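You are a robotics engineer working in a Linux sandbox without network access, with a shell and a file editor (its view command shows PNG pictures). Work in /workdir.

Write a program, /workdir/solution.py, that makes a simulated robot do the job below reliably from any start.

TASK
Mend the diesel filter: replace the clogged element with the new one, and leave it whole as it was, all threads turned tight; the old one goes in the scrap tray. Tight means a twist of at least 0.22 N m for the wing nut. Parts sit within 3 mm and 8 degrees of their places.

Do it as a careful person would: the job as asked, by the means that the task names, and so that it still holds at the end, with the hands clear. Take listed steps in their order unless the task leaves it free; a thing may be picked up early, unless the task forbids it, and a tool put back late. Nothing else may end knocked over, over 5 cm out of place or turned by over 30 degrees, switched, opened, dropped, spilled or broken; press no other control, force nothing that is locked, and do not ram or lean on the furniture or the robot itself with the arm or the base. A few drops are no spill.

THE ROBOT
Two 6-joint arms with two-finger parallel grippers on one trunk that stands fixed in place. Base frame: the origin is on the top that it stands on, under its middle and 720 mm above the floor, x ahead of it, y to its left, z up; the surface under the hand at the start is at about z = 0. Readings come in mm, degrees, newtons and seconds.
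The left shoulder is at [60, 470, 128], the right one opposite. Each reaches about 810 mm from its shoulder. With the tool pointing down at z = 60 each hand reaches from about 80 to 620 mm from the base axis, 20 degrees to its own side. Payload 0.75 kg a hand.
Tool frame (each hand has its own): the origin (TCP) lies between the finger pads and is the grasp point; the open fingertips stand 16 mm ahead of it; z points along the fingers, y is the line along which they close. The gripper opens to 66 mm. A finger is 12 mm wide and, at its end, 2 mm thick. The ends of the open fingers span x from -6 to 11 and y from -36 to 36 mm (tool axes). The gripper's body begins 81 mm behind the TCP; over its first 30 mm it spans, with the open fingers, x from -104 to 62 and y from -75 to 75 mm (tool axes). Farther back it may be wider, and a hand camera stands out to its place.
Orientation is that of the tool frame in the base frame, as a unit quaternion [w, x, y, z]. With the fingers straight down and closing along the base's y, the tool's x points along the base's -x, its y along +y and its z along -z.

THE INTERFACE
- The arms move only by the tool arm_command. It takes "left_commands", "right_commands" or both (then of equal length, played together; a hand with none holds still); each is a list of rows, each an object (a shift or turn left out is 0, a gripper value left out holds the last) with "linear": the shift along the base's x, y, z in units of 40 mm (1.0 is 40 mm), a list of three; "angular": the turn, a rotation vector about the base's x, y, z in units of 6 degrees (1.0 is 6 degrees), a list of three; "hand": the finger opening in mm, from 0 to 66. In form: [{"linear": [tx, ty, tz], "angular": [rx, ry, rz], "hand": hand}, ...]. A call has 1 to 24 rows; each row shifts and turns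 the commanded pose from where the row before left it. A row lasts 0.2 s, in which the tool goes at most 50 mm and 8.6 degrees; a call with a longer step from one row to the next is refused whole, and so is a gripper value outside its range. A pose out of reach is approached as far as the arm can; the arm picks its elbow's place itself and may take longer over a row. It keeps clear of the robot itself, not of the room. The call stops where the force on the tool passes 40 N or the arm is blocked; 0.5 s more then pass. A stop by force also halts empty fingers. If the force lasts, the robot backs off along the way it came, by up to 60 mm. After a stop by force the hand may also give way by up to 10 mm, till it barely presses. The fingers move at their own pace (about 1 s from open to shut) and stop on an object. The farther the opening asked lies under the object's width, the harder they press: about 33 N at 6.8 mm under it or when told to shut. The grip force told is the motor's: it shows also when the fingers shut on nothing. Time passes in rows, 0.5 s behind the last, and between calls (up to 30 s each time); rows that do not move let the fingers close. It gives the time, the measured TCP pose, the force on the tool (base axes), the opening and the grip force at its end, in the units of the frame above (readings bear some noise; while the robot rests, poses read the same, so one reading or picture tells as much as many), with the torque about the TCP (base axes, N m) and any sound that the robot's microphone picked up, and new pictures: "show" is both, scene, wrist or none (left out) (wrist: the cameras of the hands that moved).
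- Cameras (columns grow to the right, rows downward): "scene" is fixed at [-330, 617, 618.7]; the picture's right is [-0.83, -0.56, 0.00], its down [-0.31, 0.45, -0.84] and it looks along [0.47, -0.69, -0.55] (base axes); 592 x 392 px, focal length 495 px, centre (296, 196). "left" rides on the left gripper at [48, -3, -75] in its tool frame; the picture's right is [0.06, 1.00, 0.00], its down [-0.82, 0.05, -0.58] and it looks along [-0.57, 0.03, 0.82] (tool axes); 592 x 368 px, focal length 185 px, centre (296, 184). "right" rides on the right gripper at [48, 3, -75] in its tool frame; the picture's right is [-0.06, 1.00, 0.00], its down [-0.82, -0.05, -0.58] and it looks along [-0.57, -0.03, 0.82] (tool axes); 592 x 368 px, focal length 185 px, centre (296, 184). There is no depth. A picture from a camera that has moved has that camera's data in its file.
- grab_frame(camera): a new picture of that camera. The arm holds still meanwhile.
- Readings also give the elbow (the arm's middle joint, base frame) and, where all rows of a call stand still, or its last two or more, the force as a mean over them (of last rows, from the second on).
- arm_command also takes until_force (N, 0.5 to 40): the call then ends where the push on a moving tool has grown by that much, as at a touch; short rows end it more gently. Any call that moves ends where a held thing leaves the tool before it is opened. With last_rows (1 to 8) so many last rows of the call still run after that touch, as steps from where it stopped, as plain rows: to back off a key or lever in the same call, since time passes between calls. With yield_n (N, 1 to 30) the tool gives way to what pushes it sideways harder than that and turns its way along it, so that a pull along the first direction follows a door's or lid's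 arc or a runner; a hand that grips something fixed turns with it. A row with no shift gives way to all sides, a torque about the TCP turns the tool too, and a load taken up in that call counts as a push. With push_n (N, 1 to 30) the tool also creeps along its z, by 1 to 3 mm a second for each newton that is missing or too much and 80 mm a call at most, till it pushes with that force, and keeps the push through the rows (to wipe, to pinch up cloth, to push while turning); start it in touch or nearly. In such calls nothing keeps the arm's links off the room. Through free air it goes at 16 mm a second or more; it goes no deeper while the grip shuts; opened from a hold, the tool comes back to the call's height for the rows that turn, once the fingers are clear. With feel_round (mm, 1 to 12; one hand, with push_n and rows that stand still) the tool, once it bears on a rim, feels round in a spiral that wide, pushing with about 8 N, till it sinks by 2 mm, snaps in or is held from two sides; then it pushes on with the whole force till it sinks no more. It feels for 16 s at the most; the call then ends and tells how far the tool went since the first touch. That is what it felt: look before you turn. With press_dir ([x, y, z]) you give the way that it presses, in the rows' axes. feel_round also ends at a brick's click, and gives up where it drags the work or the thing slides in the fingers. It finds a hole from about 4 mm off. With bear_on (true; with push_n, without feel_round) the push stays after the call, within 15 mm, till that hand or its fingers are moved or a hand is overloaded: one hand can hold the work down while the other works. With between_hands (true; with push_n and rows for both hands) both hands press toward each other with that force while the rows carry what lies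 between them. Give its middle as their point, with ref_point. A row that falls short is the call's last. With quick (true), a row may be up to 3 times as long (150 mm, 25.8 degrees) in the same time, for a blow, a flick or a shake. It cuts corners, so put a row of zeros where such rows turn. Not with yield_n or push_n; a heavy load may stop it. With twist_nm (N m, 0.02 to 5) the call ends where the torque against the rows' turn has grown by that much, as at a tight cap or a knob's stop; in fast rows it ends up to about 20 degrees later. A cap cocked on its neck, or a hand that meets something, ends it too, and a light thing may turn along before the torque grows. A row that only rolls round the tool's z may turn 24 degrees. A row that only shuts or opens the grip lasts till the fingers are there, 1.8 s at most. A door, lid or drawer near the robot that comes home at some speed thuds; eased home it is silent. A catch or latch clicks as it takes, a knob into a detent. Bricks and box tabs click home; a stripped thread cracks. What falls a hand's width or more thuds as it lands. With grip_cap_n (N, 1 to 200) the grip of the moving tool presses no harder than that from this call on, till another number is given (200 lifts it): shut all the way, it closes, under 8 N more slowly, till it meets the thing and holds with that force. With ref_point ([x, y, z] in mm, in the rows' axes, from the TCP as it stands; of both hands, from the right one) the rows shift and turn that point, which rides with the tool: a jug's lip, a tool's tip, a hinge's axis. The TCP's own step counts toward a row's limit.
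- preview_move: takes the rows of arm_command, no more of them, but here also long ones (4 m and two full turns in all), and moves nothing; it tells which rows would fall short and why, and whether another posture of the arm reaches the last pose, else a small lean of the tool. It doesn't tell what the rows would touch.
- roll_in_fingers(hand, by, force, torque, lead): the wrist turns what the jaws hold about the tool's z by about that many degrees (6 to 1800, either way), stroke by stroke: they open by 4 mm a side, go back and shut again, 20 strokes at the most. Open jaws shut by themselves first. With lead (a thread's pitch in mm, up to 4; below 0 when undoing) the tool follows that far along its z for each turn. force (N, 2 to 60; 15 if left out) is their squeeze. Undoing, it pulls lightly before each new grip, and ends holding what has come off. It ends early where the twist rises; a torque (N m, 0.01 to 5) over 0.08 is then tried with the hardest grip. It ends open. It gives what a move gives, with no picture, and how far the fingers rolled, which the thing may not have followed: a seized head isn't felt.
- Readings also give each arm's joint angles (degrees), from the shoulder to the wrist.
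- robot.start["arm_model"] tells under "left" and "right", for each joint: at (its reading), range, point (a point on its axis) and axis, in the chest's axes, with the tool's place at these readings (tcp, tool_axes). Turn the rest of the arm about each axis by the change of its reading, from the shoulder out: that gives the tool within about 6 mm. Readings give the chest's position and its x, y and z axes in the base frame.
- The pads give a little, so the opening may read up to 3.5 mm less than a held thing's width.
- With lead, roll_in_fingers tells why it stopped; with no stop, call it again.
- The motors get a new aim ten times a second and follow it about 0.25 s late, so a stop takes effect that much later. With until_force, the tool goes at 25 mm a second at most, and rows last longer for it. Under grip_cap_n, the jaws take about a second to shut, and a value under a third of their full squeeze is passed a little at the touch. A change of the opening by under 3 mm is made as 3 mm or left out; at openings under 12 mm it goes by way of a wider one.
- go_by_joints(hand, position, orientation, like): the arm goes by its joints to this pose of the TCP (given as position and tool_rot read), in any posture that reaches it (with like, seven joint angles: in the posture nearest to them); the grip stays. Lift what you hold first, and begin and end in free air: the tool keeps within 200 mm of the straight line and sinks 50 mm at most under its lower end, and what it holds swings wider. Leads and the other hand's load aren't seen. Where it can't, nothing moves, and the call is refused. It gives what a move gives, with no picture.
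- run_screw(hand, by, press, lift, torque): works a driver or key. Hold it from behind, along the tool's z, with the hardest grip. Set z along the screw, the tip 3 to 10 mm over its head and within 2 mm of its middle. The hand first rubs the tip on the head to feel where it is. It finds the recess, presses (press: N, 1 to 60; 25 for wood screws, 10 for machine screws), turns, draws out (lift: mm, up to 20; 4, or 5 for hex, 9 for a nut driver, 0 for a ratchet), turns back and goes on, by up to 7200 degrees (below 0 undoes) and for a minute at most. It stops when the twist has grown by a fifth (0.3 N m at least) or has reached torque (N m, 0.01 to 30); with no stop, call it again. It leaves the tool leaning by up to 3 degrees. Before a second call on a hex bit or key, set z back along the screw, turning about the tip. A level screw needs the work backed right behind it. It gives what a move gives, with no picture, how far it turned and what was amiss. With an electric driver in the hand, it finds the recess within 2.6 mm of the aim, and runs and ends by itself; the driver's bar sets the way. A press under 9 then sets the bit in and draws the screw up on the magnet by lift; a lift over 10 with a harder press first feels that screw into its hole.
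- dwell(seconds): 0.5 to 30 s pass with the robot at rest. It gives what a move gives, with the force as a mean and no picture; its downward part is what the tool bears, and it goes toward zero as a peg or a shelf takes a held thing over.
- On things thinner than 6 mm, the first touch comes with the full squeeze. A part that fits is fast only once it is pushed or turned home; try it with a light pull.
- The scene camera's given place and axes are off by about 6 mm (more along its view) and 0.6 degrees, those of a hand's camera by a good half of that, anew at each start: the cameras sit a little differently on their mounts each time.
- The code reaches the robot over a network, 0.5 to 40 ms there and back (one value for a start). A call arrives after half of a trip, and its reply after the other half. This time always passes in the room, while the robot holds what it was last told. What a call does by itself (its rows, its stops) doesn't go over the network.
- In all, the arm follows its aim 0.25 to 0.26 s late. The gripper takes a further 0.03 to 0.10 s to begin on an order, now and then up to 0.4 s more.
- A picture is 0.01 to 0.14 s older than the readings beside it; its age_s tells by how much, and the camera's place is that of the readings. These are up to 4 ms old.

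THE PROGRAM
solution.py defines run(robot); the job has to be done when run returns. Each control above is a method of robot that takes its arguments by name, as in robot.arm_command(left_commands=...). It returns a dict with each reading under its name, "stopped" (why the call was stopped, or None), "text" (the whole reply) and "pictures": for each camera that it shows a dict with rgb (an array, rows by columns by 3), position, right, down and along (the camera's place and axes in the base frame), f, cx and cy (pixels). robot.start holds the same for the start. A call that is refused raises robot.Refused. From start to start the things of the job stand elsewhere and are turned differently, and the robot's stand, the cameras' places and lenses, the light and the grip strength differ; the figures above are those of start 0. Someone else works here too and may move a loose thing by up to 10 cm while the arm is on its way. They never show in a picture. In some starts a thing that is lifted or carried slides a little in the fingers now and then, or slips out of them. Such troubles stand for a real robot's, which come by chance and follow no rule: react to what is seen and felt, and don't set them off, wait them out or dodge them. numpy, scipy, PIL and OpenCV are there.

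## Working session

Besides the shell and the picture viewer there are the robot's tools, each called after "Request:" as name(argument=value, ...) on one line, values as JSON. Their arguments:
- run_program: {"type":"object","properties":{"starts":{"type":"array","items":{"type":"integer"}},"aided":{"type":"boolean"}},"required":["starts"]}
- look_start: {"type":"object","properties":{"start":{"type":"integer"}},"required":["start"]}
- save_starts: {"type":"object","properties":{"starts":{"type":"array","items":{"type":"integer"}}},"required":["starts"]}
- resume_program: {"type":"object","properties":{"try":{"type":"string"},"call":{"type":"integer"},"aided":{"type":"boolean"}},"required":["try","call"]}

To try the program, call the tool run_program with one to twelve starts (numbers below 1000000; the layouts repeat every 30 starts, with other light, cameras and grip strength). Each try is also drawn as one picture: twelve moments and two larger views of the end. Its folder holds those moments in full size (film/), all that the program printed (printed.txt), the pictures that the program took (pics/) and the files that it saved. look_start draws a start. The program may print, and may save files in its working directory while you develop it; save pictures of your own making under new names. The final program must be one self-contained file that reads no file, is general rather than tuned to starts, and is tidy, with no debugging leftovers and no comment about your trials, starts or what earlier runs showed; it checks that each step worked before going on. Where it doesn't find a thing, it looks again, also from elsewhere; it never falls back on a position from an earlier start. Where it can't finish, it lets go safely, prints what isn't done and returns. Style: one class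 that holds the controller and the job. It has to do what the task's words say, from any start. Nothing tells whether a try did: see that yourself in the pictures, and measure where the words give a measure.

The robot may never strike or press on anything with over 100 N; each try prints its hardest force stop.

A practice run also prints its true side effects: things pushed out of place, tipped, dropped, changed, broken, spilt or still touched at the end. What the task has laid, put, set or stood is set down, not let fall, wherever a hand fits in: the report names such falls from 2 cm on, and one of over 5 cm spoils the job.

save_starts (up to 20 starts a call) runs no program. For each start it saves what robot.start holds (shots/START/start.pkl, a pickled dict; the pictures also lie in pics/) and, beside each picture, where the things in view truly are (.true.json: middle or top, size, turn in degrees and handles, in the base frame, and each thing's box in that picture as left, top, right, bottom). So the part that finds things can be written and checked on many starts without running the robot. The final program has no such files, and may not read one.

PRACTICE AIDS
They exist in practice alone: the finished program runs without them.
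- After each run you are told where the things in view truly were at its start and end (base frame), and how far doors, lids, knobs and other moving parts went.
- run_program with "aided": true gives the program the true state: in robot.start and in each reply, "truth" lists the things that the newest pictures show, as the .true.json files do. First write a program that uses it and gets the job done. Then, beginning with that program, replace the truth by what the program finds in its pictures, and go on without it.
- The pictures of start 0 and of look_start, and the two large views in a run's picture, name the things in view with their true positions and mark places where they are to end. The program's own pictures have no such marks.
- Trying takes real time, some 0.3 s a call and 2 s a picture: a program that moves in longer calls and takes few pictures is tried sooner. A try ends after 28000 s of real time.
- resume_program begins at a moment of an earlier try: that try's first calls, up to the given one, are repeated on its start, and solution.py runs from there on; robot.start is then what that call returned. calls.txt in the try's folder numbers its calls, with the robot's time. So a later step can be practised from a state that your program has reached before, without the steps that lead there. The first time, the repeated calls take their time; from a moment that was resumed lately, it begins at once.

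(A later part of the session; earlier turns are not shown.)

View /tmp/m.png

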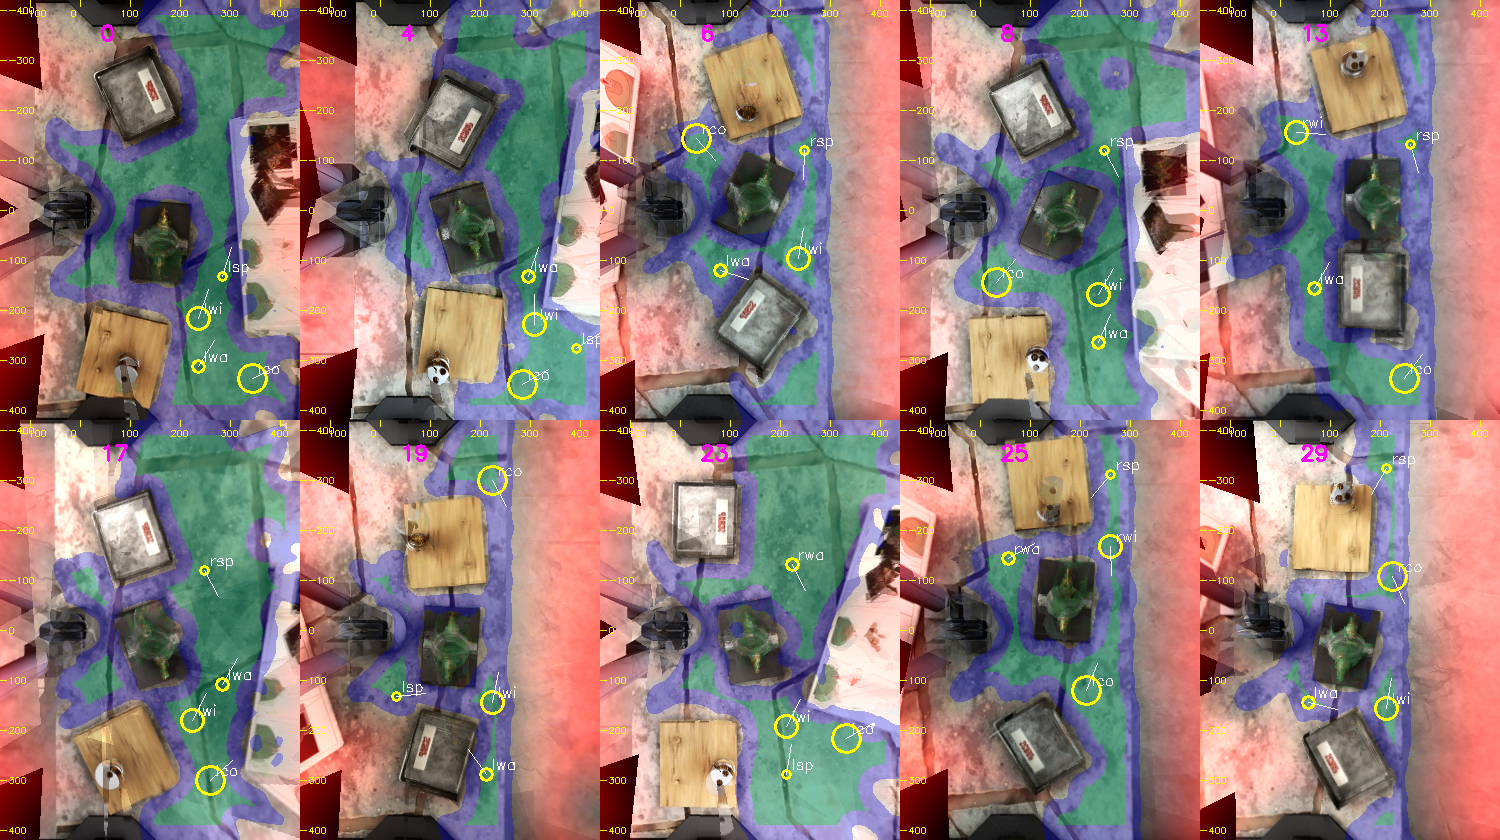

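```bash
cd /workdir && ls src dev && wc -l src/* && cat src/00_head.py src/05_init.py src/10_kin.py src/20_motion.py
```

```text
dev:
ba1.py
ba2.py
ba3.py
base.py
dbg.py
e1.py
e2.py
e3.py
e4.py
e5.py
e6.py
e7.py
e8.py
e9.py
kin.py
kinc.py
log.py
mk.sh
mont.py
off.py
trk.py
vis.py
x.py

src:
00_head.py
05_init.py
10_kin.py
20_motion.py
30_calib.py
40_fit.py
50_find.py
55_plan.py
60_job.py
   76 src/00_head.py
    8 src/05_init.py
   86 src/10_kin.py
  162 src/20_motion.py
  151 src/30_calib.py
  159 src/40_fit.py
  110 src/50_find.py
   99 src/55_plan.py
  310 src/60_job.py
 1161 total
"""Mend the diesel filter: strip it, scrap the clogged element, fit the new one and close it again.

Lengths are in mm and angles in degrees. Poses are true ones in the base frame: the readings are
corrected by joint offsets and camera mounts that are measured from pictures of the table top.
"""
from types import SimpleNamespace as Record

import cv2
import numpy as np
from scipy.spatial.transform import Rotation

DOWN = np.diag([-1.0, 1.0, -1.0])
UP = np.array([0.0, 0.0, 1.0])
SIDE = {'left': 1.0, 'right': -1.0}

STUD_TOP = 143.0
PITCH = 1.25
TIGHT = 0.22                # N m that the task asks of the wing nut
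TIGHTEN_TO = 0.32           # N m that the nut is given, so that it surely has that much
TRAVEL = 190.0              # height at which an empty hand clears the whole filter
WRIST_REACH = 574.0

# seat: height of the part's foot on the filter; gate: the same where its hole meets the stud's tip;
# grip: height of the TCP over its foot; width: what the shut jaws read on it.
PARTS = {
    'wing nut': dict(seat=137, gate=143, height=21, radius=23, grip=22.5, width=43.0, opening=58),
    'washer': dict(seat=134, gate=143, height=3, radius=12, grip=16.0, width=22.6, opening=40),
    'cover': dict(seat=40, gate=62, height=94, radius=29, grip=70.0, width=56.6, opening=66),
    'spring': dict(seat=100, gate=143, height=19, radius=8, grip=21.0, width=15.8, opening=34),
    'old element': dict(seat=40, gate=143, height=60, radius=23, grip=51.0, width=42.5, opening=62),
    'new element': dict(seat=40, gate=143, height=60, radius=23, grip=51.0, width=42.0, opening=62),
}
TINTS = {'light': (1 / 3, 1 / 3, 1 / 3), 'green': (-0.6, 1, -0.4), 'copper': (1, -1, 0), 'brass': (0.3, 0.7, -1)}


def turn(axis, degrees):
    return Rotation.from_euler(axis, degrees, degrees=True).as_matrix()


def pointing_down(yaw, lean=0.0):
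    """Tool axes for a yaw, with the wrist leant toward the camera's side about the closing line."""
    return turn('z', yaw) @ turn('y', -lean) @ DOWN


def from_vector(degrees):
    return Rotation.from_rotvec(np.radians(degrees)).as_matrix()


def to_vector(matrix):
    return np.degrees(Rotation.from_matrix(matrix).as_rotvec())


def nearest_rotation(matrix):
    u, _, v = np.linalg.svd(np.asarray(matrix, float))
    return u @ v


def wrap(degrees, period=360.0):
    return (degrees + period / 2) % period - period / 2


def skew(v):
    out = np.zeros(v.shape[:-1] + (3, 3))
    out[..., 2, 1], out[..., 0, 2], out[..., 1, 0] = v[..., 0], v[..., 1], v[..., 2]
    return out - np.swapaxes(out, -1, -2)


class Trouble(Exception):
    """A step could not be done."""


class Lost(Trouble):
    """A part is not in the fingers as it should be."""


class FilterJob:
    def __init__(self, robot):
        self.robot, self.now = robot, robot.start
        self.arms = {hand: self.arm_model(hand) for hand in SIDE}
        self.parts = {name: Record(name=name, foot=None, mounted=name != 'new element', hand=None, yaw=0.0, **sizes)
                      for name, sizes in PARTS.items()}
        self.survey, self.matches, self.white = [], [], {}
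        self.stud = self.tray = self.ground = self.active = None

    # ------------------------------------------------------------------ kinematics

    def arm_model(self, hand):
        """Joint axes of an arm, with its still unknown joint offsets and camera mount error."""
        model = self.robot.start['arm_model'][hand]
        chest = np.array(self.robot.start['chest position'], float)
        used = [j for j, axis in enumerate(model['axis']) if np.any(axis)]
        axes = np.array(model['axis'], float)[used]
        return Record(used=used, axes=axes / np.linalg.norm(axes, axis=1, keepdims=True),
                      points=np.array(model['point'], float)[used] + chest,
                      at=np.array(model['at'], float)[used], limits=np.array(model['range'], float)[used],
                      tcp=np.array(model['tcp'], float) + chest,
                      rot=nearest_rotation(np.array(model['tool_axes']).T),
                      errors=np.zeros(12), aim=None, goal=None, planned=None, load=None)

    def forward(self, hand, joints):
        """Tool position, tool axes and Jacobian (mm and degrees per degree) at these joint angles."""
        arm = self.arms[hand]
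        rot, shift, points, axes = np.eye(3), np.zeros(3), [], []
        steps = from_vector(arm.axes * (joints - arm.at)[:, None])
        for axis, point, step in zip(arm.axes, arm.points, steps):
            points.append(rot @ point + shift)
            axes.append(rot @ axis)
            shift = shift + rot @ (point - step @ point)
            rot = rot @ step
        tcp, axes = rot @ arm.tcp + shift, np.array(axes)
        return tcp, rot @ arm.rot, np.vstack([np.radians(np.cross(axes, tcp - np.array(points))).T, axes.T])

    def inverse(self, hand, position, rot, joints):
        """Joint angles near the given ones that reach a pose, or None."""
        joints = np.array(joints, float)
        for _ in range(60):
            tcp, axes, jacobian = self.forward(hand, joints)
            miss = np.r_[position - tcp, to_vector(rot @ axes.T)]
            if np.abs(miss).max() < 1e-3:
                return joints
            step = np.linalg.solve(jacobian.T @ jacobian + 1e-4 * np.eye(6), jacobian.T @ miss)
            joints += step / max(1.0, np.abs(step).max() / 12)
            joints[2] = max(joints[2], self.arms[hand].limits[2, 0])
        return None

    def read_pose(self, hand, reply):
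        w, x, y, z = reply[hand + '_tool_rot']
        return np.array(reply[hand + '_position'], float), Rotation.from_quat([x, y, z, w]).as_matrix()

    def read_joints(self, hand, reply):
        return np.array(reply[hand + '_joint angles'], float)[self.arms[hand].used]

    def to_true(self, hand, joints, position, rot):
        """Where a frame that rides on the tool truly is, given where it is read."""
        read, read_rot, _ = self.forward(hand, joints)
        true, true_rot, _ = self.forward(hand, joints + self.arms[hand].errors[:6])
        change = true_rot @ read_rot.T
        return true + change @ (position - read), change @ rot

    def pose(self, hand):
        """True pose of the tool at the last reading."""
        return self.to_true(hand, self.read_joints(hand, self.now), *self.read_pose(hand, self.now))

    def heading(self, hand, position):
        """Direction from the shoulder to a place; at this yaw the wrist is in the middle of its roll."""
        x, y = position[:2] - self.arms[hand].points[1, :2]
        return np.degrees(np.arctan2(y, x))

    def yaw_and_swing(self, hand, position, rot):
        """Tool axes as a yaw within the wrist's roll and a swing away from the vertical."""
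        _, _, z, w = Rotation.from_matrix(rot @ DOWN).as_quat()
        heading = self.heading(hand, position)
        yaw = heading + wrap(2 * np.degrees(np.arctan2(z, w)) - heading)
        return yaw, to_vector(turn('z', -yaw) @ rot @ DOWN)

    def yaw(self, hand):
        return self.yaw_and_swing(hand, *self.pose(hand))[0]

    def stretch(self, hand, position, rot):
        """Distance from the shoulder to the wrist with the tool at a pose."""
        return np.linalg.norm(position - 200 * rot[:, 2] - self.arms[hand].points[1])

    def lean_for(self, hand, position):
        """The least lean toward the shoulder with which the tool reaches a place at ease."""
        heading = self.heading(hand, position)
        for lean in range(0, 30, 2):
            if self.stretch(hand, position, pointing_down(heading, lean)) <= WRIST_REACH:
                return float(lean)
        return 30.0

    # ------------------------------------------------------------------ motion

    def fine_joints(self, hand):
        """Joint angles as read, sharpened by the finer reading of the tool's pose."""
        joints = self.read_joints(hand, self.now)
        position, rot = self.read_pose(hand, self.now)
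        tcp, axes, jacobian = self.forward(hand, joints)
        miss = np.r_[position - tcp, to_vector(rot @ axes.T)]
        return joints + np.linalg.solve(jacobian.T @ jacobian + np.eye(6), jacobian.T @ miss)

    def softness(self, hand, joints):
        """How far each joint sags under its aim, and the half width of its friction band."""
        lever = -self.forward(hand, joints)[2][2]
        return (np.array([0, 0.15 * lever[1] - 0.22, 0.45, 0, 0.12 * lever[4], 0]),
                np.array([0.14, 0.091 * lever[1], 0.39, 0.17, 0.22, 0.17]))

    def guess_aim(self, hand):
        joints = self.fine_joints(hand)
        self.arms[hand].aim = self.forward(hand, joints - self.softness(hand, joints)[0])[:2]

    def take_aim(self, hand):
        """Give the arm an exactly known aim near where it stands."""
        position, rot = self.read_pose(hand, self.now)
        quaternion = np.round(Rotation.from_matrix(rot).as_quat(), 3)
        for shift in ([0, 0, 10], [0, SIDE[hand] * 20, 5], [-20, 0, 0]):
            target = np.round(position + shift, 1)
            try:
                self.now = self.robot.go_by_joints(hand=hand, position=list(target), orientation=list(np.roll(quaternion, 1)),
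                                                   like=self.now[hand + '_joint angles'])
            except self.robot.Refused:
                continue
            self.arms[hand].aim = target, Rotation.from_quat(quaternion).as_matrix()
            return

    def command(self, hand, aims, opening=None, **options):
        """Lead the arm's aim through the given poses; ends at the first stop and tells it."""
        arm = self.arms[hand]
        for first in range(0, len(aims), 24):
            (position, rot), rows = arm.aim, []
            for after, after_rot in aims[first:first + 24]:
                shift = np.round(after - position, 1)
                rows.append({'linear': list(shift / 40), 'angular': list(to_vector(after_rot @ rot.T) / 6)})
                position, rot = position + shift, after_rot
            if opening is not None and first == 0:
                rows[0]['hand'] = float(opening)
            self.now = self.robot.arm_command(**{hand + '_commands': rows}, **options)
            arm.aim = self.read_pose(hand, self.now) if self.now['stopped'] else (position, rot)
            if self.now['stopped']:
                break
        return self.now['stopped']

    def wait(self, hand, **options):
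        return self.command(hand, [self.arms[hand].aim], **options)

    def width(self, hand):
        return self.now[hand + '_gripper_width']

    def set_fingers(self, hand, opening):
        """Open the fingers, or shut them with 0, and wait until they stand."""
        self.wait(hand, opening=opening)
        for _ in range(4):
            if (abs(self.width(hand) - opening) < 3) if opening else (self.now[hand + '_gripper_force'] > 15):
                return
            self.wait(hand)

    def follow(self, hand, poses, onward=False, **options):
        """Take the tool through true poses, leading each joint by its sag and its friction.

        Onward, it goes on from where the last path should have ended, without minding the readings.
        """
        arm = self.arms[hand]
        if onward:
            joints, lead = arm.planned
        else:
            joints = self.fine_joints(hand)
            sag, band = self.softness(hand, joints)
            aimed = self.inverse(hand, *arm.aim, joints)
            lead = np.zeros(6) if aimed is None else np.clip(aimed + sag - joints, -1.3 * band, 1.3 * band)
        aims = []
        for position, rot in poses:
            true = self.inverse(hand, position, rot, joints + arm.errors[:6])
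            if true is None:
                raise Trouble('the %s hand cannot reach %s' % (hand, np.round(position)))
            step = true - arm.errors[:6] - joints
            joints = joints + step
            sag, band = self.softness(hand, joints)
            lead = lead + np.clip(np.abs(step) / 0.06, 0, 1) * (np.sign(step) * band - lead)
            aims.append(self.forward(hand, joints - sag + lead)[:2])
        arm.goal, arm.planned = poses[-1], (joints, lead)
        stopped = self.command(hand, aims, **options)
        self.check_load(hand)
        if stopped:
            raise Trouble('the %s arm was stopped: %s' % (hand, stopped))

    def check_load(self, hand):
        arm = self.arms[hand]
        if arm.load is not None and self.width(hand) < arm.load.width - 6:
            part, arm.load = arm.load, None
            raise Lost('the %s has left the fingers' % part.name)

    def line(self, hand, start, end, step=25.0):
        """Poses along the straight way between two poses, within the wrist's roll."""
        (yaw, swing), (end_yaw, end_swing) = self.yaw_and_swing(hand, *start), self.yaw_and_swing(hand, *end)
        angle = abs(end_yaw - yaw) + np.linalg.norm(end_swing - swing)
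        count = int(np.ceil(max(np.linalg.norm(end[0] - start[0]) / step, angle / 7, 1e-6)))
        return [(start[0] + share * (end[0] - start[0]),
                 turn('z', yaw + share * (end_yaw - yaw)) @ from_vector(swing + share * (end_swing - swing)) @ DOWN)
                for share in np.arange(1, count + 1) / count]

    def move(self, hand, position, rot=None, step=25.0, **options):
        start = self.pose(hand)
        end = np.asarray(position, float), start[1] if rot is None else rot
        self.follow(hand, self.line(hand, start, end, step), **options)

    def glide(self, hand, shift, step=3.0):
        """Shift the tool onward from its last goal."""
        position, rot = self.arms[hand].goal
        self.follow(hand, self.line(hand, (position, rot), (position + shift, rot), step), onward=True)

    def poise(self, hand, position, rot, drop=8.0, within=0.4):
        """Come down onto a pose from just above it, and again with a bias until it is met closely."""
        bias = np.zeros(3)
        for attempt in range(5):
            self.move(hand, position + bias + drop * UP, rot, step=4.0 if attempt else 15.0)
            self.move(hand, position + bias, rot, step=drop / 3)
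            miss = self.pose(hand)[0] - position
            if np.linalg.norm(miss[:2]) < within * (1 + attempt / 4) and abs(miss[2]) < 1.5:
                break
            bias -= 0.7 * miss

    def sink(self, hand, z, stride=1.0):
        """Lower the tool onward to height z, or until it rests on something; tells whether it rests."""
        shortfalls = [0.0]
        while self.pose(hand)[0][2] > z + 0.4:
            height = self.pose(hand)[0][2]
            depth = min(stride, max(height - z, 0.7))
            self.glide(hand, -depth * UP, step=max(1.0, stride / 5))
            shortfalls.append(depth - height + self.pose(hand)[0][2])
            if max(shortfalls[-1], sum(shortfalls[-2:]), sum(shortfalls[-3:])) > 1.3 + 0.08 * stride:
                return True
        return False

    def rise(self, hand, z, step=10.0):
        """Straight up, over the last goal, to height z; gently at first."""
        position, rot = self.pose(hand)[0], self.arms[hand].goal[1]
        heights = np.r_[position[2] + np.array([1.5, 4, 8]), np.arange(position[2] + 8 + step, z, step)]
        if z > position[2] + 1:
            self.follow(hand, [(np.r_[position[:2], height], rot) for height in np.r_[heights[heights < z], z]])

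    def roll(self, hand, angle, climb=0.0, **options):
        """Turn only the wrist's last joint; above 0 it is counterclockwise seen from above."""
        position, rot = self.arms[hand].aim
        count = int(np.ceil(abs(angle) / 15))
        return self.command(hand, [(position + share * climb * UP, rot @ turn('z', -share * angle))
                                   for share in np.arange(1, count + 1) / count], **options)

    def look(self, hand):
        """A fresh view from a hand's camera, once the arm has come to rest."""
        self.wait(hand)
        picture = self.robot.grab_frame(camera=hand)
        return self.make_view(hand, {**self.now, **picture})
```

```bash
cd /workdir && cat src/30_calib.py src/40_fit.py
```

```text
    # ------------------------------------------------------------------ pictures and calibration

    def make_view(self, hand, reply):
        picture = reply['pictures'][hand]
        view = Record(hand=hand, rgb=np.asarray(picture['rgb'], np.uint8), f=float(picture['f']),
                      centre=np.array([picture['cx'], picture['cy']], float) - 0.5,
                      read_position=np.array(picture['position'], float),
                      read_rot=nearest_rotation(np.array([picture[k] for k in ('right', 'down', 'along')]).T),
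                      joints=self.read_joints(hand, reply), read_tool=self.read_pose(hand, reply),
                      width=float(reply[hand + '_gripper_width']), features=None, tints={})
        self.place_view(view)
        return view

    def place_view(self, view):
        """Give a view its true camera and tool poses by the present calibration."""
        errors = self.arms[view.hand].errors
        position, rot = self.to_true(view.hand, view.joints, view.read_position, view.read_rot)
        view.position, view.rot = position + rot @ errors[6:9], rot @ from_vector(errors[9:])
        view.tcp, view.tool_rot = self.to_true(view.hand, view.joints, *view.read_tool)

    @staticmethod
    def project(view, points):
        local = (np.asarray(points, float) - view.position) @ view.rot
        return view.f * local[..., :2] / np.maximum(local[..., 2:], 1e-3) + view.centre

    @staticmethod
    def rays(view, pixels):
        flat = (np.asarray(pixels, float) - view.centre) / view.f
        return np.concatenate([flat, np.ones(flat.shape[:-1] + (1,))], -1) @ view.rot.T

    def on_level(self, view, pixels, z):
        rays = self.rays(view, pixels)
        return view.position + rays * ((z - view.position[2]) / rays[..., 2:])

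    @staticmethod
    def plan_to_picture(view, corner, scale, z):
        """Homography from a plan (columns along x, rows along y, at height z) to the picture."""
        lens = np.array([[view.f, 0, view.centre[0]], [0, view.f, view.centre[1]], [0, 0, 1]])
        origin = np.array([corner[0], corner[1], z]) - view.position
        return lens @ view.rot.T @ np.column_stack([[scale, 0, 0], [0, scale, 0], origin])

    def plan(self, view, image, corner, scale, size, z):
        """An image of the view redrawn as seen from straight above, at height z."""
        return cv2.warpPerspective(image, self.plan_to_picture(view, corner, scale, z), tuple(size),
                                   flags=cv2.INTER_LINEAR | cv2.WARP_INVERSE_MAP)

    def clear_of_fingers(self, view):
        """Mask of the picture that the hand's own fingers do not cover."""
        height, width = view.rgb.shape[:2]
        mask = np.full((height, width), 255, np.uint8)
        mask[:2], mask[:, :2], mask[:, -2:] = 0, 0, 0
        for side in (-1, 1):
            tip = view.centre[0] + side * (1.85 * view.width / 2 - 12)
            edge = view.centre[0] + side * width / 2
            outline = [(tip, 130), (tip + side * 120, 156), (edge, 156), (edge, height), (tip + side * 40, height),
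                       (tip, 190)]
            cv2.fillPoly(mask, [np.array(outline, np.int32)], 0)
        mask[height - 50:] = 0
        return mask

    def table_features(self, view):
        """Marks of the table's pattern: their pixels and their descriptors, taken from a plan view."""
        scale, size = 1.25, (520, 520)
        corner = self.on_level(view, view.centre - [0, 80], 0)[:2] - scale * np.array(size) / 2
        grey = cv2.cvtColor(view.rgb, cv2.COLOR_RGB2GRAY)
        to_picture = self.plan_to_picture(view, corner, scale, 0)
        flat = cv2.warpPerspective(grey, to_picture, size, flags=cv2.INTER_CUBIC | cv2.WARP_INVERSE_MAP)
        mask = cv2.erode(self.plan(view, self.clear_of_fingers(view), corner, scale, size, 0), np.ones((7, 7)))
        marks, descriptors = cv2.SIFT_create(1500, contrastThreshold=0.008).detectAndCompute(flat, mask)
        if len(marks) < 20:
            return None
        spots = np.array([mark.pt for mark in marks])
        return Record(xy=spots * scale + corner, pixels=cv2.perspectiveTransform(spots[None], to_picture)[0],
                      descriptors=descriptors)

    def match_views(self, a, b):
        """Pixel pairs of table marks that both views show."""
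        first, second = a.features, b.features
        found = cv2.BFMatcher().knnMatch(first.descriptors, second.descriptors, k=2)
        pairs = np.array([(m.queryIdx, m.trainIdx) for m, other in found if m.distance < 0.75 * other.distance])
        if len(pairs) >= 15:
            pairs = pairs[np.linalg.norm(first.xy[pairs[:, 0]] - second.xy[pairs[:, 1]], axis=1) < 110]
        if len(pairs) < 15:
            return None
        _, good = cv2.findHomography(first.xy[pairs[:, 0]], second.xy[pairs[:, 1]], cv2.RANSAC, 1.5)
        pairs = pairs[good[:, 0] > 0]
        return (a, b, first.pixels[pairs[:, 0]], second.pixels[pairs[:, 1]]) if len(pairs) >= 15 else None

    def add_to_survey(self, view):
        view.features = self.table_features(view)
        if view.features is not None:
            self.matches += [m for m in (self.match_views(other, view) for other in self.survey) if m]
            self.survey.append(view)

    def view_jacobian(self, view):
        """How the camera's position and axes (mm, radians) follow its arm's twelve errors."""
        tcp, _, jacobian = self.forward(view.hand, view.joints + self.arms[view.hand].errors[:6])
        out = np.zeros((6, 12))
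        out[3:, :6] = np.radians(jacobian[3:])
        out[:3, :6] = jacobian[:3] + np.cross(out[3:, :6].T, view.position - tcp).T
        out[:3, 6:9], out[3:, 9:] = view.rot, np.radians(view.rot)
        return out

    def transfer(self, a, b, pixels_a, pixels_b):
        """Miss in view b of table points seen in view a, and its Jacobian by both camera poses."""
        ground = self.on_level(a, pixels_a, 0)
        from_a, from_b = ground - a.position, ground - b.position
        local = from_b @ b.rot
        lens = np.zeros((len(local), 2, 3))
        lens[:, 0, 0] = lens[:, 1, 1] = b.f / local[:, 2]
        lens[:, :, 2] = -b.f * local[:, :2] / local[:, 2:] ** 2
        lens = lens @ b.rot.T
        slide = lens @ (np.eye(3) - (from_a / from_a[:, 2:])[:, :, None] * UP)
        jacobian = np.concatenate([slide, -slide @ skew(from_a), -lens, lens @ skew(from_b)], 2)
        return self.project(b, ground) - pixels_b, jacobian

    def calibrate(self):
        """Fit both arms' joint offsets and camera mounts so that all views agree on a flat table."""
        hands = list(self.arms)
        index = {id(view): i for i, view in enumerate(self.survey)}
        count = len(self.survey)
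        spread = np.r_[np.tile([0.7, 0.7, 0.7, 3, 3, 3, 3, 3, 4, 0.4, 0.4, 0.4], 2),
                       np.tile([0.15] * 3 + [0.0004] * 3, count)]
        state = np.r_[self.arms[hands[0]].errors, self.arms[hands[1]].errors, np.zeros(6 * count)]
        for round_ in range(24):
            chain = np.zeros((6 * count, len(state)))
            chain[:, 24:] = np.eye(6 * count)
            for i, view in enumerate(self.survey):
                self.place_view(view)
                own = state[24 + 6 * i:30 + 6 * i]
                view.position, view.rot = view.position + own[:3], from_vector(np.degrees(own[3:])) @ view.rot
                first = 12 * hands.index(view.hand)
                chain[6 * i:6 * i + 6, first:first + 12] = self.view_jacobian(view)
            normal, slope, misses = np.zeros((6 * count, 6 * count)), np.zeros(6 * count), []
            for a, b, pixels_a, pixels_b in self.matches:
                miss, jacobian = self.transfer(a, b, pixels_a, pixels_b)
                size = np.linalg.norm(miss, axis=1)
                weight = 1 / (1 + (size / max(0.4, 30 * 0.7 ** round_)) ** 2) / 0.5
                rows = (jacobian * weight[:, None, None]).reshape(-1, 12)
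                slots = np.r_[6 * index[id(a)] + np.arange(6), 6 * index[id(b)] + np.arange(6)]
                normal[np.ix_(slots, slots)] += rows.T @ rows
                slope[slots] += rows.T @ (miss * weight[:, None]).ravel()
                misses.append(size)
            state -= np.linalg.solve(chain.T @ normal @ chain + np.diag(spread ** -2),
                                     chain.T @ slope + state * spread ** -2)
            for i, hand in enumerate(hands):
                self.arms[hand].errors = state[12 * i:12 * i + 12].copy()
        for view in self.survey:
            self.place_view(view)
        return float(np.median(np.concatenate(misses)))

    # ------------------------------------------------------------------ fitting outlines

    def ring(self, view, centre, radius, axis=UP, span=(0, 180), count=36):
        """Points of a circle and points just outside them; span counts from the side facing the camera."""
        near = view.position - centre
        near = near - axis * (near @ axis)
        near = near / np.linalg.norm(near)
        angles = np.radians(np.linspace(span[0], span[1], count + 1)[1::2])
        angles = np.r_[angles, -angles][:, None]
        outward = np.cos(angles) * near + np.sin(angles) * np.cross(axis, near)
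        return centre + radius * outward, np.cross(axis, outward), outward

    def flanks(self, view, centre, radius, low, high, axis=UP, count=12):
        """Points of the two side outlines of a cylinder, from low to high along its axis."""
        near = view.position - centre
        near = near - axis * (near @ axis)
        angle = np.arccos(min(0.99, radius / np.linalg.norm(near))) * np.repeat([1, -1], count)[:, None]
        near = near / np.linalg.norm(near)
        outward = np.cos(angle) * near + np.sin(angle) * np.cross(axis, near)
        points = centre + radius * outward + np.tile(np.linspace(low, high, count), 2)[:, None] * axis
        return points, np.tile(axis, (2 * count, 1)), outward

    @staticmethod
    def sample(image, pixels):
        pixels = np.asarray(pixels, np.float32)
        return cv2.remap(image, pixels[..., 0], pixels[..., 1], cv2.INTER_LINEAR, borderMode=cv2.BORDER_REPLICATE)

    def find_edges(self, view, image, contour, reach, mask):
        """For each contour point the nearest strong edge across it: pixel, normal and strength.

        A one-channel image has to fall from inside to outside; in a colour image any change counts.
        """
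        points, along, outward = contour
        pixels = self.project(view, points)
        normals = (self.project(view, points + 0.1 * along) - pixels)[:, ::-1] * [1, -1]
        normals /= np.linalg.norm(normals, axis=1, keepdims=True) + 1e-12
        normals *= np.sign(np.sum(normals * (self.project(view, points + 0.1 * outward) - pixels), 1))[:, None]
        offsets = np.arange(-reach - 1, reach + 1.01, 0.25)
        lines = pixels[:, None] + offsets[:, None] * normals[:, None]
        sideways = normals[:, None, ::-1] * [0.7, -0.7]
        values = sum(self.sample(image, lines + k * sideways) for k in (-1, 0, 1)) / 3
        fall = values[:, :-6] - values[:, 6:]
        fall = np.maximum(fall, 0) if fall.ndim == 2 else np.linalg.norm(fall, axis=2)
        offsets = offsets[3:-3]
        best = np.clip(np.argmax(fall * np.exp(-0.5 * (offsets / reach) ** 2), 1), 1, len(offsets) - 2)
        rows = np.arange(len(best))
        for _ in range(3):
            best = np.clip(best + np.sign(fall[rows, best + 1] - fall[rows, best - 1]).astype(int)
                           * (np.maximum(fall[rows, best + 1], fall[rows, best - 1]) > fall[rows, best]),
                           1, len(offsets) - 2)
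        before, peak, after = fall[rows, best - 1], fall[rows, best], fall[rows, best + 1]
        shift = offsets[best] + 0.25 * np.clip(0.5 * (after - before) / (2 * peak - before - after + 1e-9), -1, 1)
        height, width = image.shape[:2]
        usable = (pixels > 2).all(1) & (pixels < [width - 3, height - 3]).all(1) & (peak >= np.maximum(before, after))
        usable &= self.sample(mask, pixels[None])[0] > 200
        return pixels + shift[:, None] * normals, normals, peak * usable

    def fit_outline(self, views, outline, guess, spread, reaches=(4, 3, 2)):
        """Fit the numbers of a model to edges in the views.

        outline(view, numbers) lists (image, contour) pairs. Gives the numbers and the share of the
        visible contour that lies on an edge.
        """
        guess, spread = np.array(guess, float), np.array(spread, float)
        numbers, share = guess.copy(), 0.0
        for reach in reaches:
            edges = [self.find_edges(view, image, contour, reach, self.clear_of_fingers(view))
                     for view in views for image, contour in outline(view, numbers)]
            targets, normals, strength = (np.concatenate(part) for part in zip(*edges))
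            if np.count_nonzero(strength) < 8:
                return guess, 0.0
            weight = np.minimum(1, strength / np.percentile(strength[strength > 0], 60))

            def misses(trial):
                pixels = [self.project(view, contour[0]) for view in views for _, contour in outline(view, trial)]
                return np.sum((np.concatenate(pixels) - targets) * normals, 1)

            slopes = np.column_stack([(misses(numbers + 0.01 * step) - misses(numbers)) / 0.01
                                      for step in np.diag(spread)])
            miss, step = misses(numbers), np.zeros(len(guess))
            for scale in np.geomspace(reach, max(0.5, reach / 5), 8):
                trust = (weight / (1 + ((miss + slopes @ step) / scale) ** 2) / 0.5) ** 2
                step = -np.linalg.solve(slopes.T * trust @ slopes + np.eye(len(guess)),
                                        slopes.T * trust @ miss + (numbers - guess) / spread)
            numbers = numbers + step * spread
            seen = strength > 0
            share = float(np.mean(np.abs(miss + slopes @ step)[seen] < 1))
        return numbers, share

    def stack(self, views, image_of, corner, scale, size, z):
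        """Mean of the views' images, each redrawn from above at height z, and how many show each spot."""
        total, count = 0, 0
        for view in views:
            seen = self.plan(view, self.clear_of_fingers(view), corner, scale, size, z) > 250
            flat = self.plan(view, image_of(view), corner, scale, size, z)
            total = total + flat * (seen if flat.ndim == 2 else seen[..., None])
            count = count + seen
        return total / np.maximum(count if np.ndim(total) == 2 else count[..., None], 1), count

    def edge_field(self, views, corner, scale, size, z):
        """The direction of the edges that the views agree on at height z, as doubled angles in a plan."""
        total, count = 0, 0
        for view in views:
            seen = cv2.erode(self.plan(view, self.clear_of_fingers(view), corner, scale, size, z), np.ones((3, 3))) > 250
            flat = cv2.GaussianBlur(self.plan(view, np.sqrt(self.colour(view)), corner, scale, size, z), (0, 0), 0.7)
            slope = cv2.Sobel(flat, -1, 1, 0) + 1j * cv2.Sobel(flat, -1, 0, 1)
            total = total + seen * (slope ** 2).sum(2) / ((np.abs(slope) ** 2).sum(2) + 0.07 * scale ** 2)
            count = count + seen
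        return total / (np.maximum(count, 1) + 0.5 * (len(views) > 3))

    @staticmethod
    def match_shape(field, points, normals):
        """For each spot of an edge field, how well the edges around it follow a shape (in cells, radians)."""
        half = int(np.abs(points).max()) + 2
        kernel = np.zeros((2 * half + 1, 2 * half + 1), np.complex64)
        columns, rows = np.round(points).astype(int).T + half
        np.add.at(kernel, (rows, columns), np.exp(2j * normals) / len(points))
        return sum(cv2.filter2D(take(field).astype(np.float32), -1, take(kernel).copy()) for take in (np.real, np.imag))

    def match_circle(self, field, radius):
        angles = np.linspace(0, 2 * np.pi, 180, endpoint=False)
        return self.match_shape(field, radius * np.column_stack([np.cos(angles), np.sin(angles)]), angles)

    @staticmethod
    def disc_mean(image, radius):
        half = int(np.ceil(radius))
        disc = np.float32(np.hypot(*np.mgrid[-half:half + 1, -half:half + 1]) <= radius)
        return cv2.filter2D(np.float32(image), -1, disc / disc.sum())

    @staticmethod
    def peak(score, corner, scale):
        return corner + scale * np.array(np.unravel_index(score.argmax(), score.shape)[::-1]), float(score.max())

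    # ------------------------------------------------------------------ colours

    def colour(self, view):
        """The view's picture with the camera's colour cast taken out and the table at about 1."""
        if 'colour' not in view.tints:
            view.tints['colour'] = view.rgb.astype(np.float32) / self.white[view.hand].astype(np.float32)
        return view.tints['colour']

    def tint(self, view, name):
        """How much of a tint each pixel has; it is linear in the colours, so its edges lie true."""
        if name not in view.tints:
            view.tints[name] = self.colour(view) @ np.float32(TINTS[name])
        return view.tints[name]

    def purity(self, view, name):
        """From 0 to 1, how surely each pixel has a tint, whatever its brightness."""
        return np.clip(self.tint(view, name) / (self.tint(view, 'light') + 0.12) * 3.5 - 0.25, 0, 1)

    def set_white(self, hand):
        """The table's colour in a hand's pictures."""
        pixels = np.concatenate([self.sample(view.rgb, view.features.pixels[None])[0]
                                 for view in self.survey if view.hand == hand]).astype(float)
        level = np.median(pixels.mean(1))
        bright = pixels[(pixels.mean(1) > 0.7 * level) & (pixels.max(1) < 250)]
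        self.white[hand] = level * np.median(bright / bright.mean(1, keepdims=True), 0)
```

```bash
cd /workdir && cat src/50_find.py src/55_plan.py
```

```text
    # ------------------------------------------------------------------ finding the things

    def outline(self, part, view, foot, axis=UP):
        """The edges that a part shows with its foot at a point, each with the image that has them."""
        def ring(z, radius, span, count=16):
            return self.ring(view, foot + z * axis, radius, axis, span, count)

        colour = self.colour(view)
        if part.name == 'washer':
            copper = self.tint(view, 'copper')
            return [(copper, ring(3, 11.9, (80, 180))), (copper, ring(0, 11.9, (0, 80))),
                    (-copper, ring(3, 4.8, (0, 80), 8))]
        if part.name == 'wing nut':
            return [(colour, ring(10, 7.9, (115, 180), 10)), (colour, ring(0, 7.9, (0, 60), 10)),
                    (colour, ring(10, 7.9, (0, 60), 6)), (colour, ring(10, 4.7, (0, 180), 16))]
        if part.name == 'cover':
            green = self.tint(view, 'green')
            return [(green, ring(80, 28.9, (80, 180), 24)), (green, ring(0, 28.9, (0, 60), 24)),
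                    (green, self.flanks(view, foot, 28.9, 8, 76, axis)), (colour, ring(84, 25, (0, 70)))]
        if part.name == 'spring':
            return [(colour, ring(18.5, 8.1, (90, 180))), (colour, ring(0.5, 8.1, (0, 70), 10)),
                    (colour, self.flanks(view, foot, 8.2, 2, 17, axis, 8))]
        return [(colour, ring(60, 22.4, (70, 180), 24)), (colour, ring(60, 5.3, (0, 180))),
                (colour, ring(0, 22.4, (0, 50)))]

    def likeness(self, part, views, corner, scale, size, ground):
        """Plan of how much each spot looks like the part standing upright on a level."""
        circles, tint, (top, radius) = {
            'washer': ([(3, 11.9, 0.4), (3, 4.8, 0.25)], 'copper', (3, 11)),
            'wing nut': ([(10, 7.9, 0.3), (10, 4.7, 0.35)], 'brass', (10, 8)),
            'cover': ([(84, 25, 0.2), (94, 9, 0.1)], 'green', (84, 25)),
            'spring': ([(19, 8.0, 0.5), (19, 6.2, 0.5)], None, (0, 0)),
        }.get(part.name, ([(60, 22.3, 0.7), (60, 5.3, 0.3)], None, (0, 0)))
        fields = {z: self.edge_field(views, corner, scale, size, ground + z) for z in {z for z, _, _ in circles}}
        score = sum(share * self.match_circle(fields[z], r / scale) for z, r, share in circles)
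        if tint:
            tinted = self.stack(views, lambda view: self.purity(view, tint), corner, scale, size, ground + top)[0]
            score += (1 - sum(share for _, _, share in circles)) * self.disc_mean(tinted, radius / scale)
        return score

    def spot_part(self, part, views, around, reach):
        """The likeliest place of an upright part near a point, and its likeness."""
        scale = 0.7 if part.radius < 20 or part.name == 'wing nut' else 1.4
        half = int((reach + part.radius + 5) / scale)
        corner, size = around[:2] - scale * half, (2 * half + 1, 2 * half + 1)
        score = self.likeness(part, views, corner, scale, size, around[2])
        score[scale * np.hypot(*np.mgrid[-half:half + 1, -half:half + 1]) > reach] = 0
        spot, likeness = self.peak(score, corner, scale)
        return np.r_[spot, around[2]], likeness

    def fit_part(self, part, views, foot):
        """The foot of an upright part, from a guess within a millimetre or two."""
        xy, share = self.fit_outline(views, lambda view, xy: self.outline(part, view, np.r_[xy, foot[2]]), foot[:2], [2, 2],
                                     (3, 2, 2))
        return np.r_[xy, foot[2]], share

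    def fit_held(self, view, part):
        """Foot and axis, in the tool's frame, of the part in the fingers, and the share of its edges seen."""
        def held(numbers):
            swing = turn('y', numbers[3])
            return numbers[:3] + swing @ part.held_foot, swing @ part.held_axis

        def outline(_, numbers):
            foot, axis = held(numbers)
            return self.outline(part, view, view.tcp + view.tool_rot @ foot, view.tool_rot @ axis)

        numbers, share = self.fit_outline([view], outline, np.zeros(4), [1.5, 0.3, 0.7, 1.5], (5, 3, 2))
        return (*held(numbers), share)

    def fit_stud(self, views, guess):
        """The stud's place, from the inner edge of the cup's rim, and the share of that edge seen."""
        def rim(view, xy):
            return [(-self.tint(view, 'light'), self.ring(view, np.r_[xy, 46], 30.1, span=(0, 85), count=40))]

        return self.fit_outline(views, rim, guess, [3, 3], (3, 2, 2))

    def spot_filter(self, views):
        """The whole filter's axis, from its green cover; None if it does not show."""
        cover, corner, scale, size = self.parts['cover'], np.array([40, -220]), 2.0, (180, 220)
        green = self.stack(views, lambda view: self.purity(view, 'green'), corner, scale, size, 120)[0]
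        spot, likeness = self.peak(self.disc_mean(green, 13), corner, scale)
        if likeness < 0.5:
            return None
        return self.fit_outline(views, lambda view, xy: self.outline(cover, view, np.r_[xy, cover.seat])[::2], spot,
                                [10, 10], (8, 5, 3, 2))[0]

    def spot_tray(self, views, corner, size):
        """Middle and yaw of the scrap tray's rim, and its likeness."""
        scale = 2.5
        field = self.edge_field(views, corner, scale, [int(side / scale) for side in size], 35)
        along, one = np.linspace(-0.85, 0.85, 60), np.ones(60)
        points = np.concatenate([np.column_stack(side) for side in ((along, one), (along, -one), (one, along), (-one, along))])
        normals = np.repeat([np.pi / 2, np.pi / 2, 0, 0], 60)
        found = []
        for yaw in range(0, 180, 3):
            rim = points * [74, 59] @ turn('z', yaw)[:2, :2].T / scale
            found.append((*self.peak(self.match_shape(field, rim, normals + np.radians(yaw)), corner, scale), yaw))
        middle, likeness, yaw = max(found, key=lambda entry: entry[1])
        return Record(middle=middle, yaw=yaw), likeness

    def wing_direction(self, views, foot):
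        """Heading of the wings of the nut that stands upright with its foot at a point, and how clearly."""
        headings = np.radians(np.arange(180.0))
        along = np.stack([np.cos(headings), np.sin(headings), 0 * headings], 1)
        spots = np.array([(side * r, z) for side in (-1, 1) for r, z in ((13, 13), (16, 16), (19, 18), (20, 20))])
        points = foot + along[:, None] * spots[:, :1] + UP * spots[:, 1:]
        score = np.mean([self.sample(self.purity(view, 'brass'), self.project(view, points)).mean(1) for view in views], 0)
        swing = np.sum(np.maximum(0, score - 0.7 * score.max() - 0.3 * score.min()) * np.exp(2j * headings))
        return np.degrees(np.angle(swing)) / 2, score.max() - score.min()

    # ------------------------------------------------------------------ room for the hands and the parts

    def agreement(self, corner, scale, size, z):
        """Plan of how well views from different places agree that the surface lies at height z."""
        patterns, scores = [], []
        for view in self.survey:
            seen = cv2.erode(self.plan(view, self.clear_of_fingers(view), corner, scale, size, z), np.ones((7, 7))) > 250
            flat = np.log(self.plan(view, cv2.GaussianBlur(self.tint(view, 'light'), (0, 0), 0.7), corner, scale, size, z) + 0.08)
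            pattern = cv2.GaussianBlur(flat, (0, 0), 0.8) - cv2.GaussianBlur(flat, (0, 0), 2.5)
            pattern /= np.sqrt(cv2.GaussianBlur(pattern ** 2, (0, 0), 2.5) + 2e-5)
            energy = cv2.GaussianBlur(pattern ** 2, (0, 0), 5)
            scores += [cv2.GaussianBlur(pattern * seen * other, (0, 0), 5) / np.sqrt(energy * other_energy + 1e-4)
                       for position, other, other_energy in patterns if np.linalg.norm(position - view.position) > 60]
            patterns.append((view.position, pattern * seen, energy))
        return np.sort(scores, 0)[-2:].mean(0)

    def map_ground(self):
        """Map how far each spot is from anything but bare table, and how tall unknown things may be."""
        corner, scale, size = np.array([-160.0, -420.0]), 2.0, (300, 420)
        table, raised = (self.agreement(corner, scale, size, z) for z in (0, 9))
        spots = corner + scale * np.dstack(np.meshgrid(np.arange(size[0]), np.arange(size[1])))
        in_tray = (np.abs((spots - self.tray.middle) @ turn('z', self.tray.yaw)[:2, :2]) < [80, 65]).all(2)
        wood = self.stack(self.survey, lambda view: self.purity(view, 'brass'), corner, scale, size, 9)[0]
        board = self.disc_mean(self.disc_mean(wood > 0.5, 10) > 0.8, 12) > 0.01
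        bare = (self.disc_mean((table > 0.55) & (table > raised), 7) > 0.5) & ~in_tray & ~board
        low = bare | in_tray | board | (raised > 0.6)
        for middle, radius, _ in self.obstacles():
            low |= np.linalg.norm(spots - middle, axis=2) < radius + 25
        self.ground = Record(corner=corner, scale=scale, spots=spots,
                             room=scale * cv2.distanceTransform(np.pad(np.uint8(bare), 1), cv2.DIST_L2, 5)[1:-1, 1:-1],
                             tall=np.minimum(280, 2 * scale * cv2.distanceTransform(np.uint8(~low), cv2.DIST_L2, 5)))

    def obstacles(self, but=None):
        """Upright cylinders, as middle, radius and top, round the mast, the arms' feet and the things."""
        things = [(np.zeros(2), 24, 2000), (np.zeros(2), 50, 90), (self.stud, 32, 160), (self.stud, 80, 40)]
        things += [(arm.points[1, :2], radius, top) for arm in self.arms.values() for radius, top in ((105, 70), (65, 200))]
        return things + [(part.foot[:2], part.radius, part.foot[2] + part.height) for part in self.parts.values()
                         if part.foot is not None and not part.mounted and part is not but]

    @staticmethod
    def hull(opening):
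        """Points round the fingers, the camera and the body of a gripper, in its tool frame."""
        fingers = [(x * (8 + 0.2 * back), y * (opening / 2 + 3 + 0.4 * back), 16 - back)
                   for back in (0, 25, 50, 75) for x in (-1, 1) for y in (-1, 1)]
        camera = [(x, y, -62) for x in (25, 70) for y in (-25, 0, 25)]
        body = [(x, y, -81) for x in (-104, -62, -20, 20, 62) for y in (-75, -38, 0, 38, 75) if abs(x) < 30 or abs(y) < 50]
        return np.array(fingers + camera + body + [(-150, y, -110) for y in (-35, 0, 35)])

    def clearance(self, position, rot, part):
        """Least room, up to 40 mm, that a hand at a pose has from everything but the part it is after."""
        points = position + self.hull(part.opening) @ rot.T
        tall = self.sample(self.ground.tall, (points[None, :, :2] - self.ground.corner) / self.ground.scale)[0]
        room = min(40.0, np.min(np.where(tall > 15, (points[:, 2] - tall) / 2, 40)))
        for middle, radius, top in self.obstacles(part):
            beside = np.linalg.norm(points[:, :2] - middle, axis=1) - radius
            room = min(room, np.maximum(beside, 2 * (points[:, 2] - top)).min())
        return room

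    def best_yaw(self, hand, part, foot, lean, only=None):
        """The yaw, of all or of those given, at which a hand best takes a part at a place, and its cost."""
        position, heading = foot + part.grip * UP, self.heading(hand, foot)
        offsets = np.arange(-150, 151, 15) if only is None else wrap(np.array(only) - heading)
        over_stud = np.r_[self.stud, TRAVEL], pointing_down(self.heading(hand, self.stud), lean)

        def cost(offset):
            rot = pointing_down(heading + offset, lean)
            over = np.r_[foot[:2], self.carry_height(part)]
            way = [(position, rot)] + self.line(hand, over_stud, (over, rot), 1000)[::-4]
            strain = max(0, self.stretch(hand, over, rot) - WRIST_REACH) + max(0, abs(offset) - 160)
            return 4 * (40 - min(self.clearance(*pose, part) for pose in way)) + 0.15 * abs(offset) + 20 * strain

        costs = [cost(offset) for offset in offsets]
        return heading + offsets[np.argmin(costs)], min(costs)

    def parking_spot(self, hand, part, lean):
        """A spot of bare table, with room all round, where a hand can stand a part: cost, foot and yaw."""
        spots, room = self.ground.spots[::6, ::6].reshape(-1, 2), self.ground.room[::6, ::6].ravel()
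        for middle, radius, top in self.obstacles(part):
            wide = 45 if max(top, part.height) > 50 and top < 100 else 15
            room = np.minimum(room, np.linalg.norm(spots - middle, axis=1) - radius - wide)
        if part.height > 50:
            room = np.minimum(room, np.linalg.norm(spots - self.tray.middle, axis=1) - 75)
        reach = np.linalg.norm(spots - self.arms[hand].points[1, :2], axis=1)
        costs = (0.4 * np.linalg.norm(spots - self.stud, axis=1) + 3 * np.maximum(0, 55 - room) + 12 * np.maximum(0, 36 - room)
                 + 3 * np.maximum(0, 230 - reach) + np.maximum(0, reach - 400))
        costs[(room < 22) | (reach < 180) | (reach > 490)] = np.inf
        found = []
        while len(found) < 8 and np.isfinite(costs.min()):
            foot = np.r_[spots[costs.argmin()], 0]
            yaw, cost = self.best_yaw(hand, part, foot, lean)
            found.append((costs.min() + cost, foot, yaw))
            costs[np.linalg.norm(spots - foot[:2], axis=1) < 20] = np.inf
        return min(found, key=lambda entry: entry[0], default=(np.inf, None, None))

    @staticmethod
    def carry_height(part):
        """Height of the TCP at which a held part clears the stud."""
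        return max(TRAVEL, STUD_TOP + 12 + part.grip)
```

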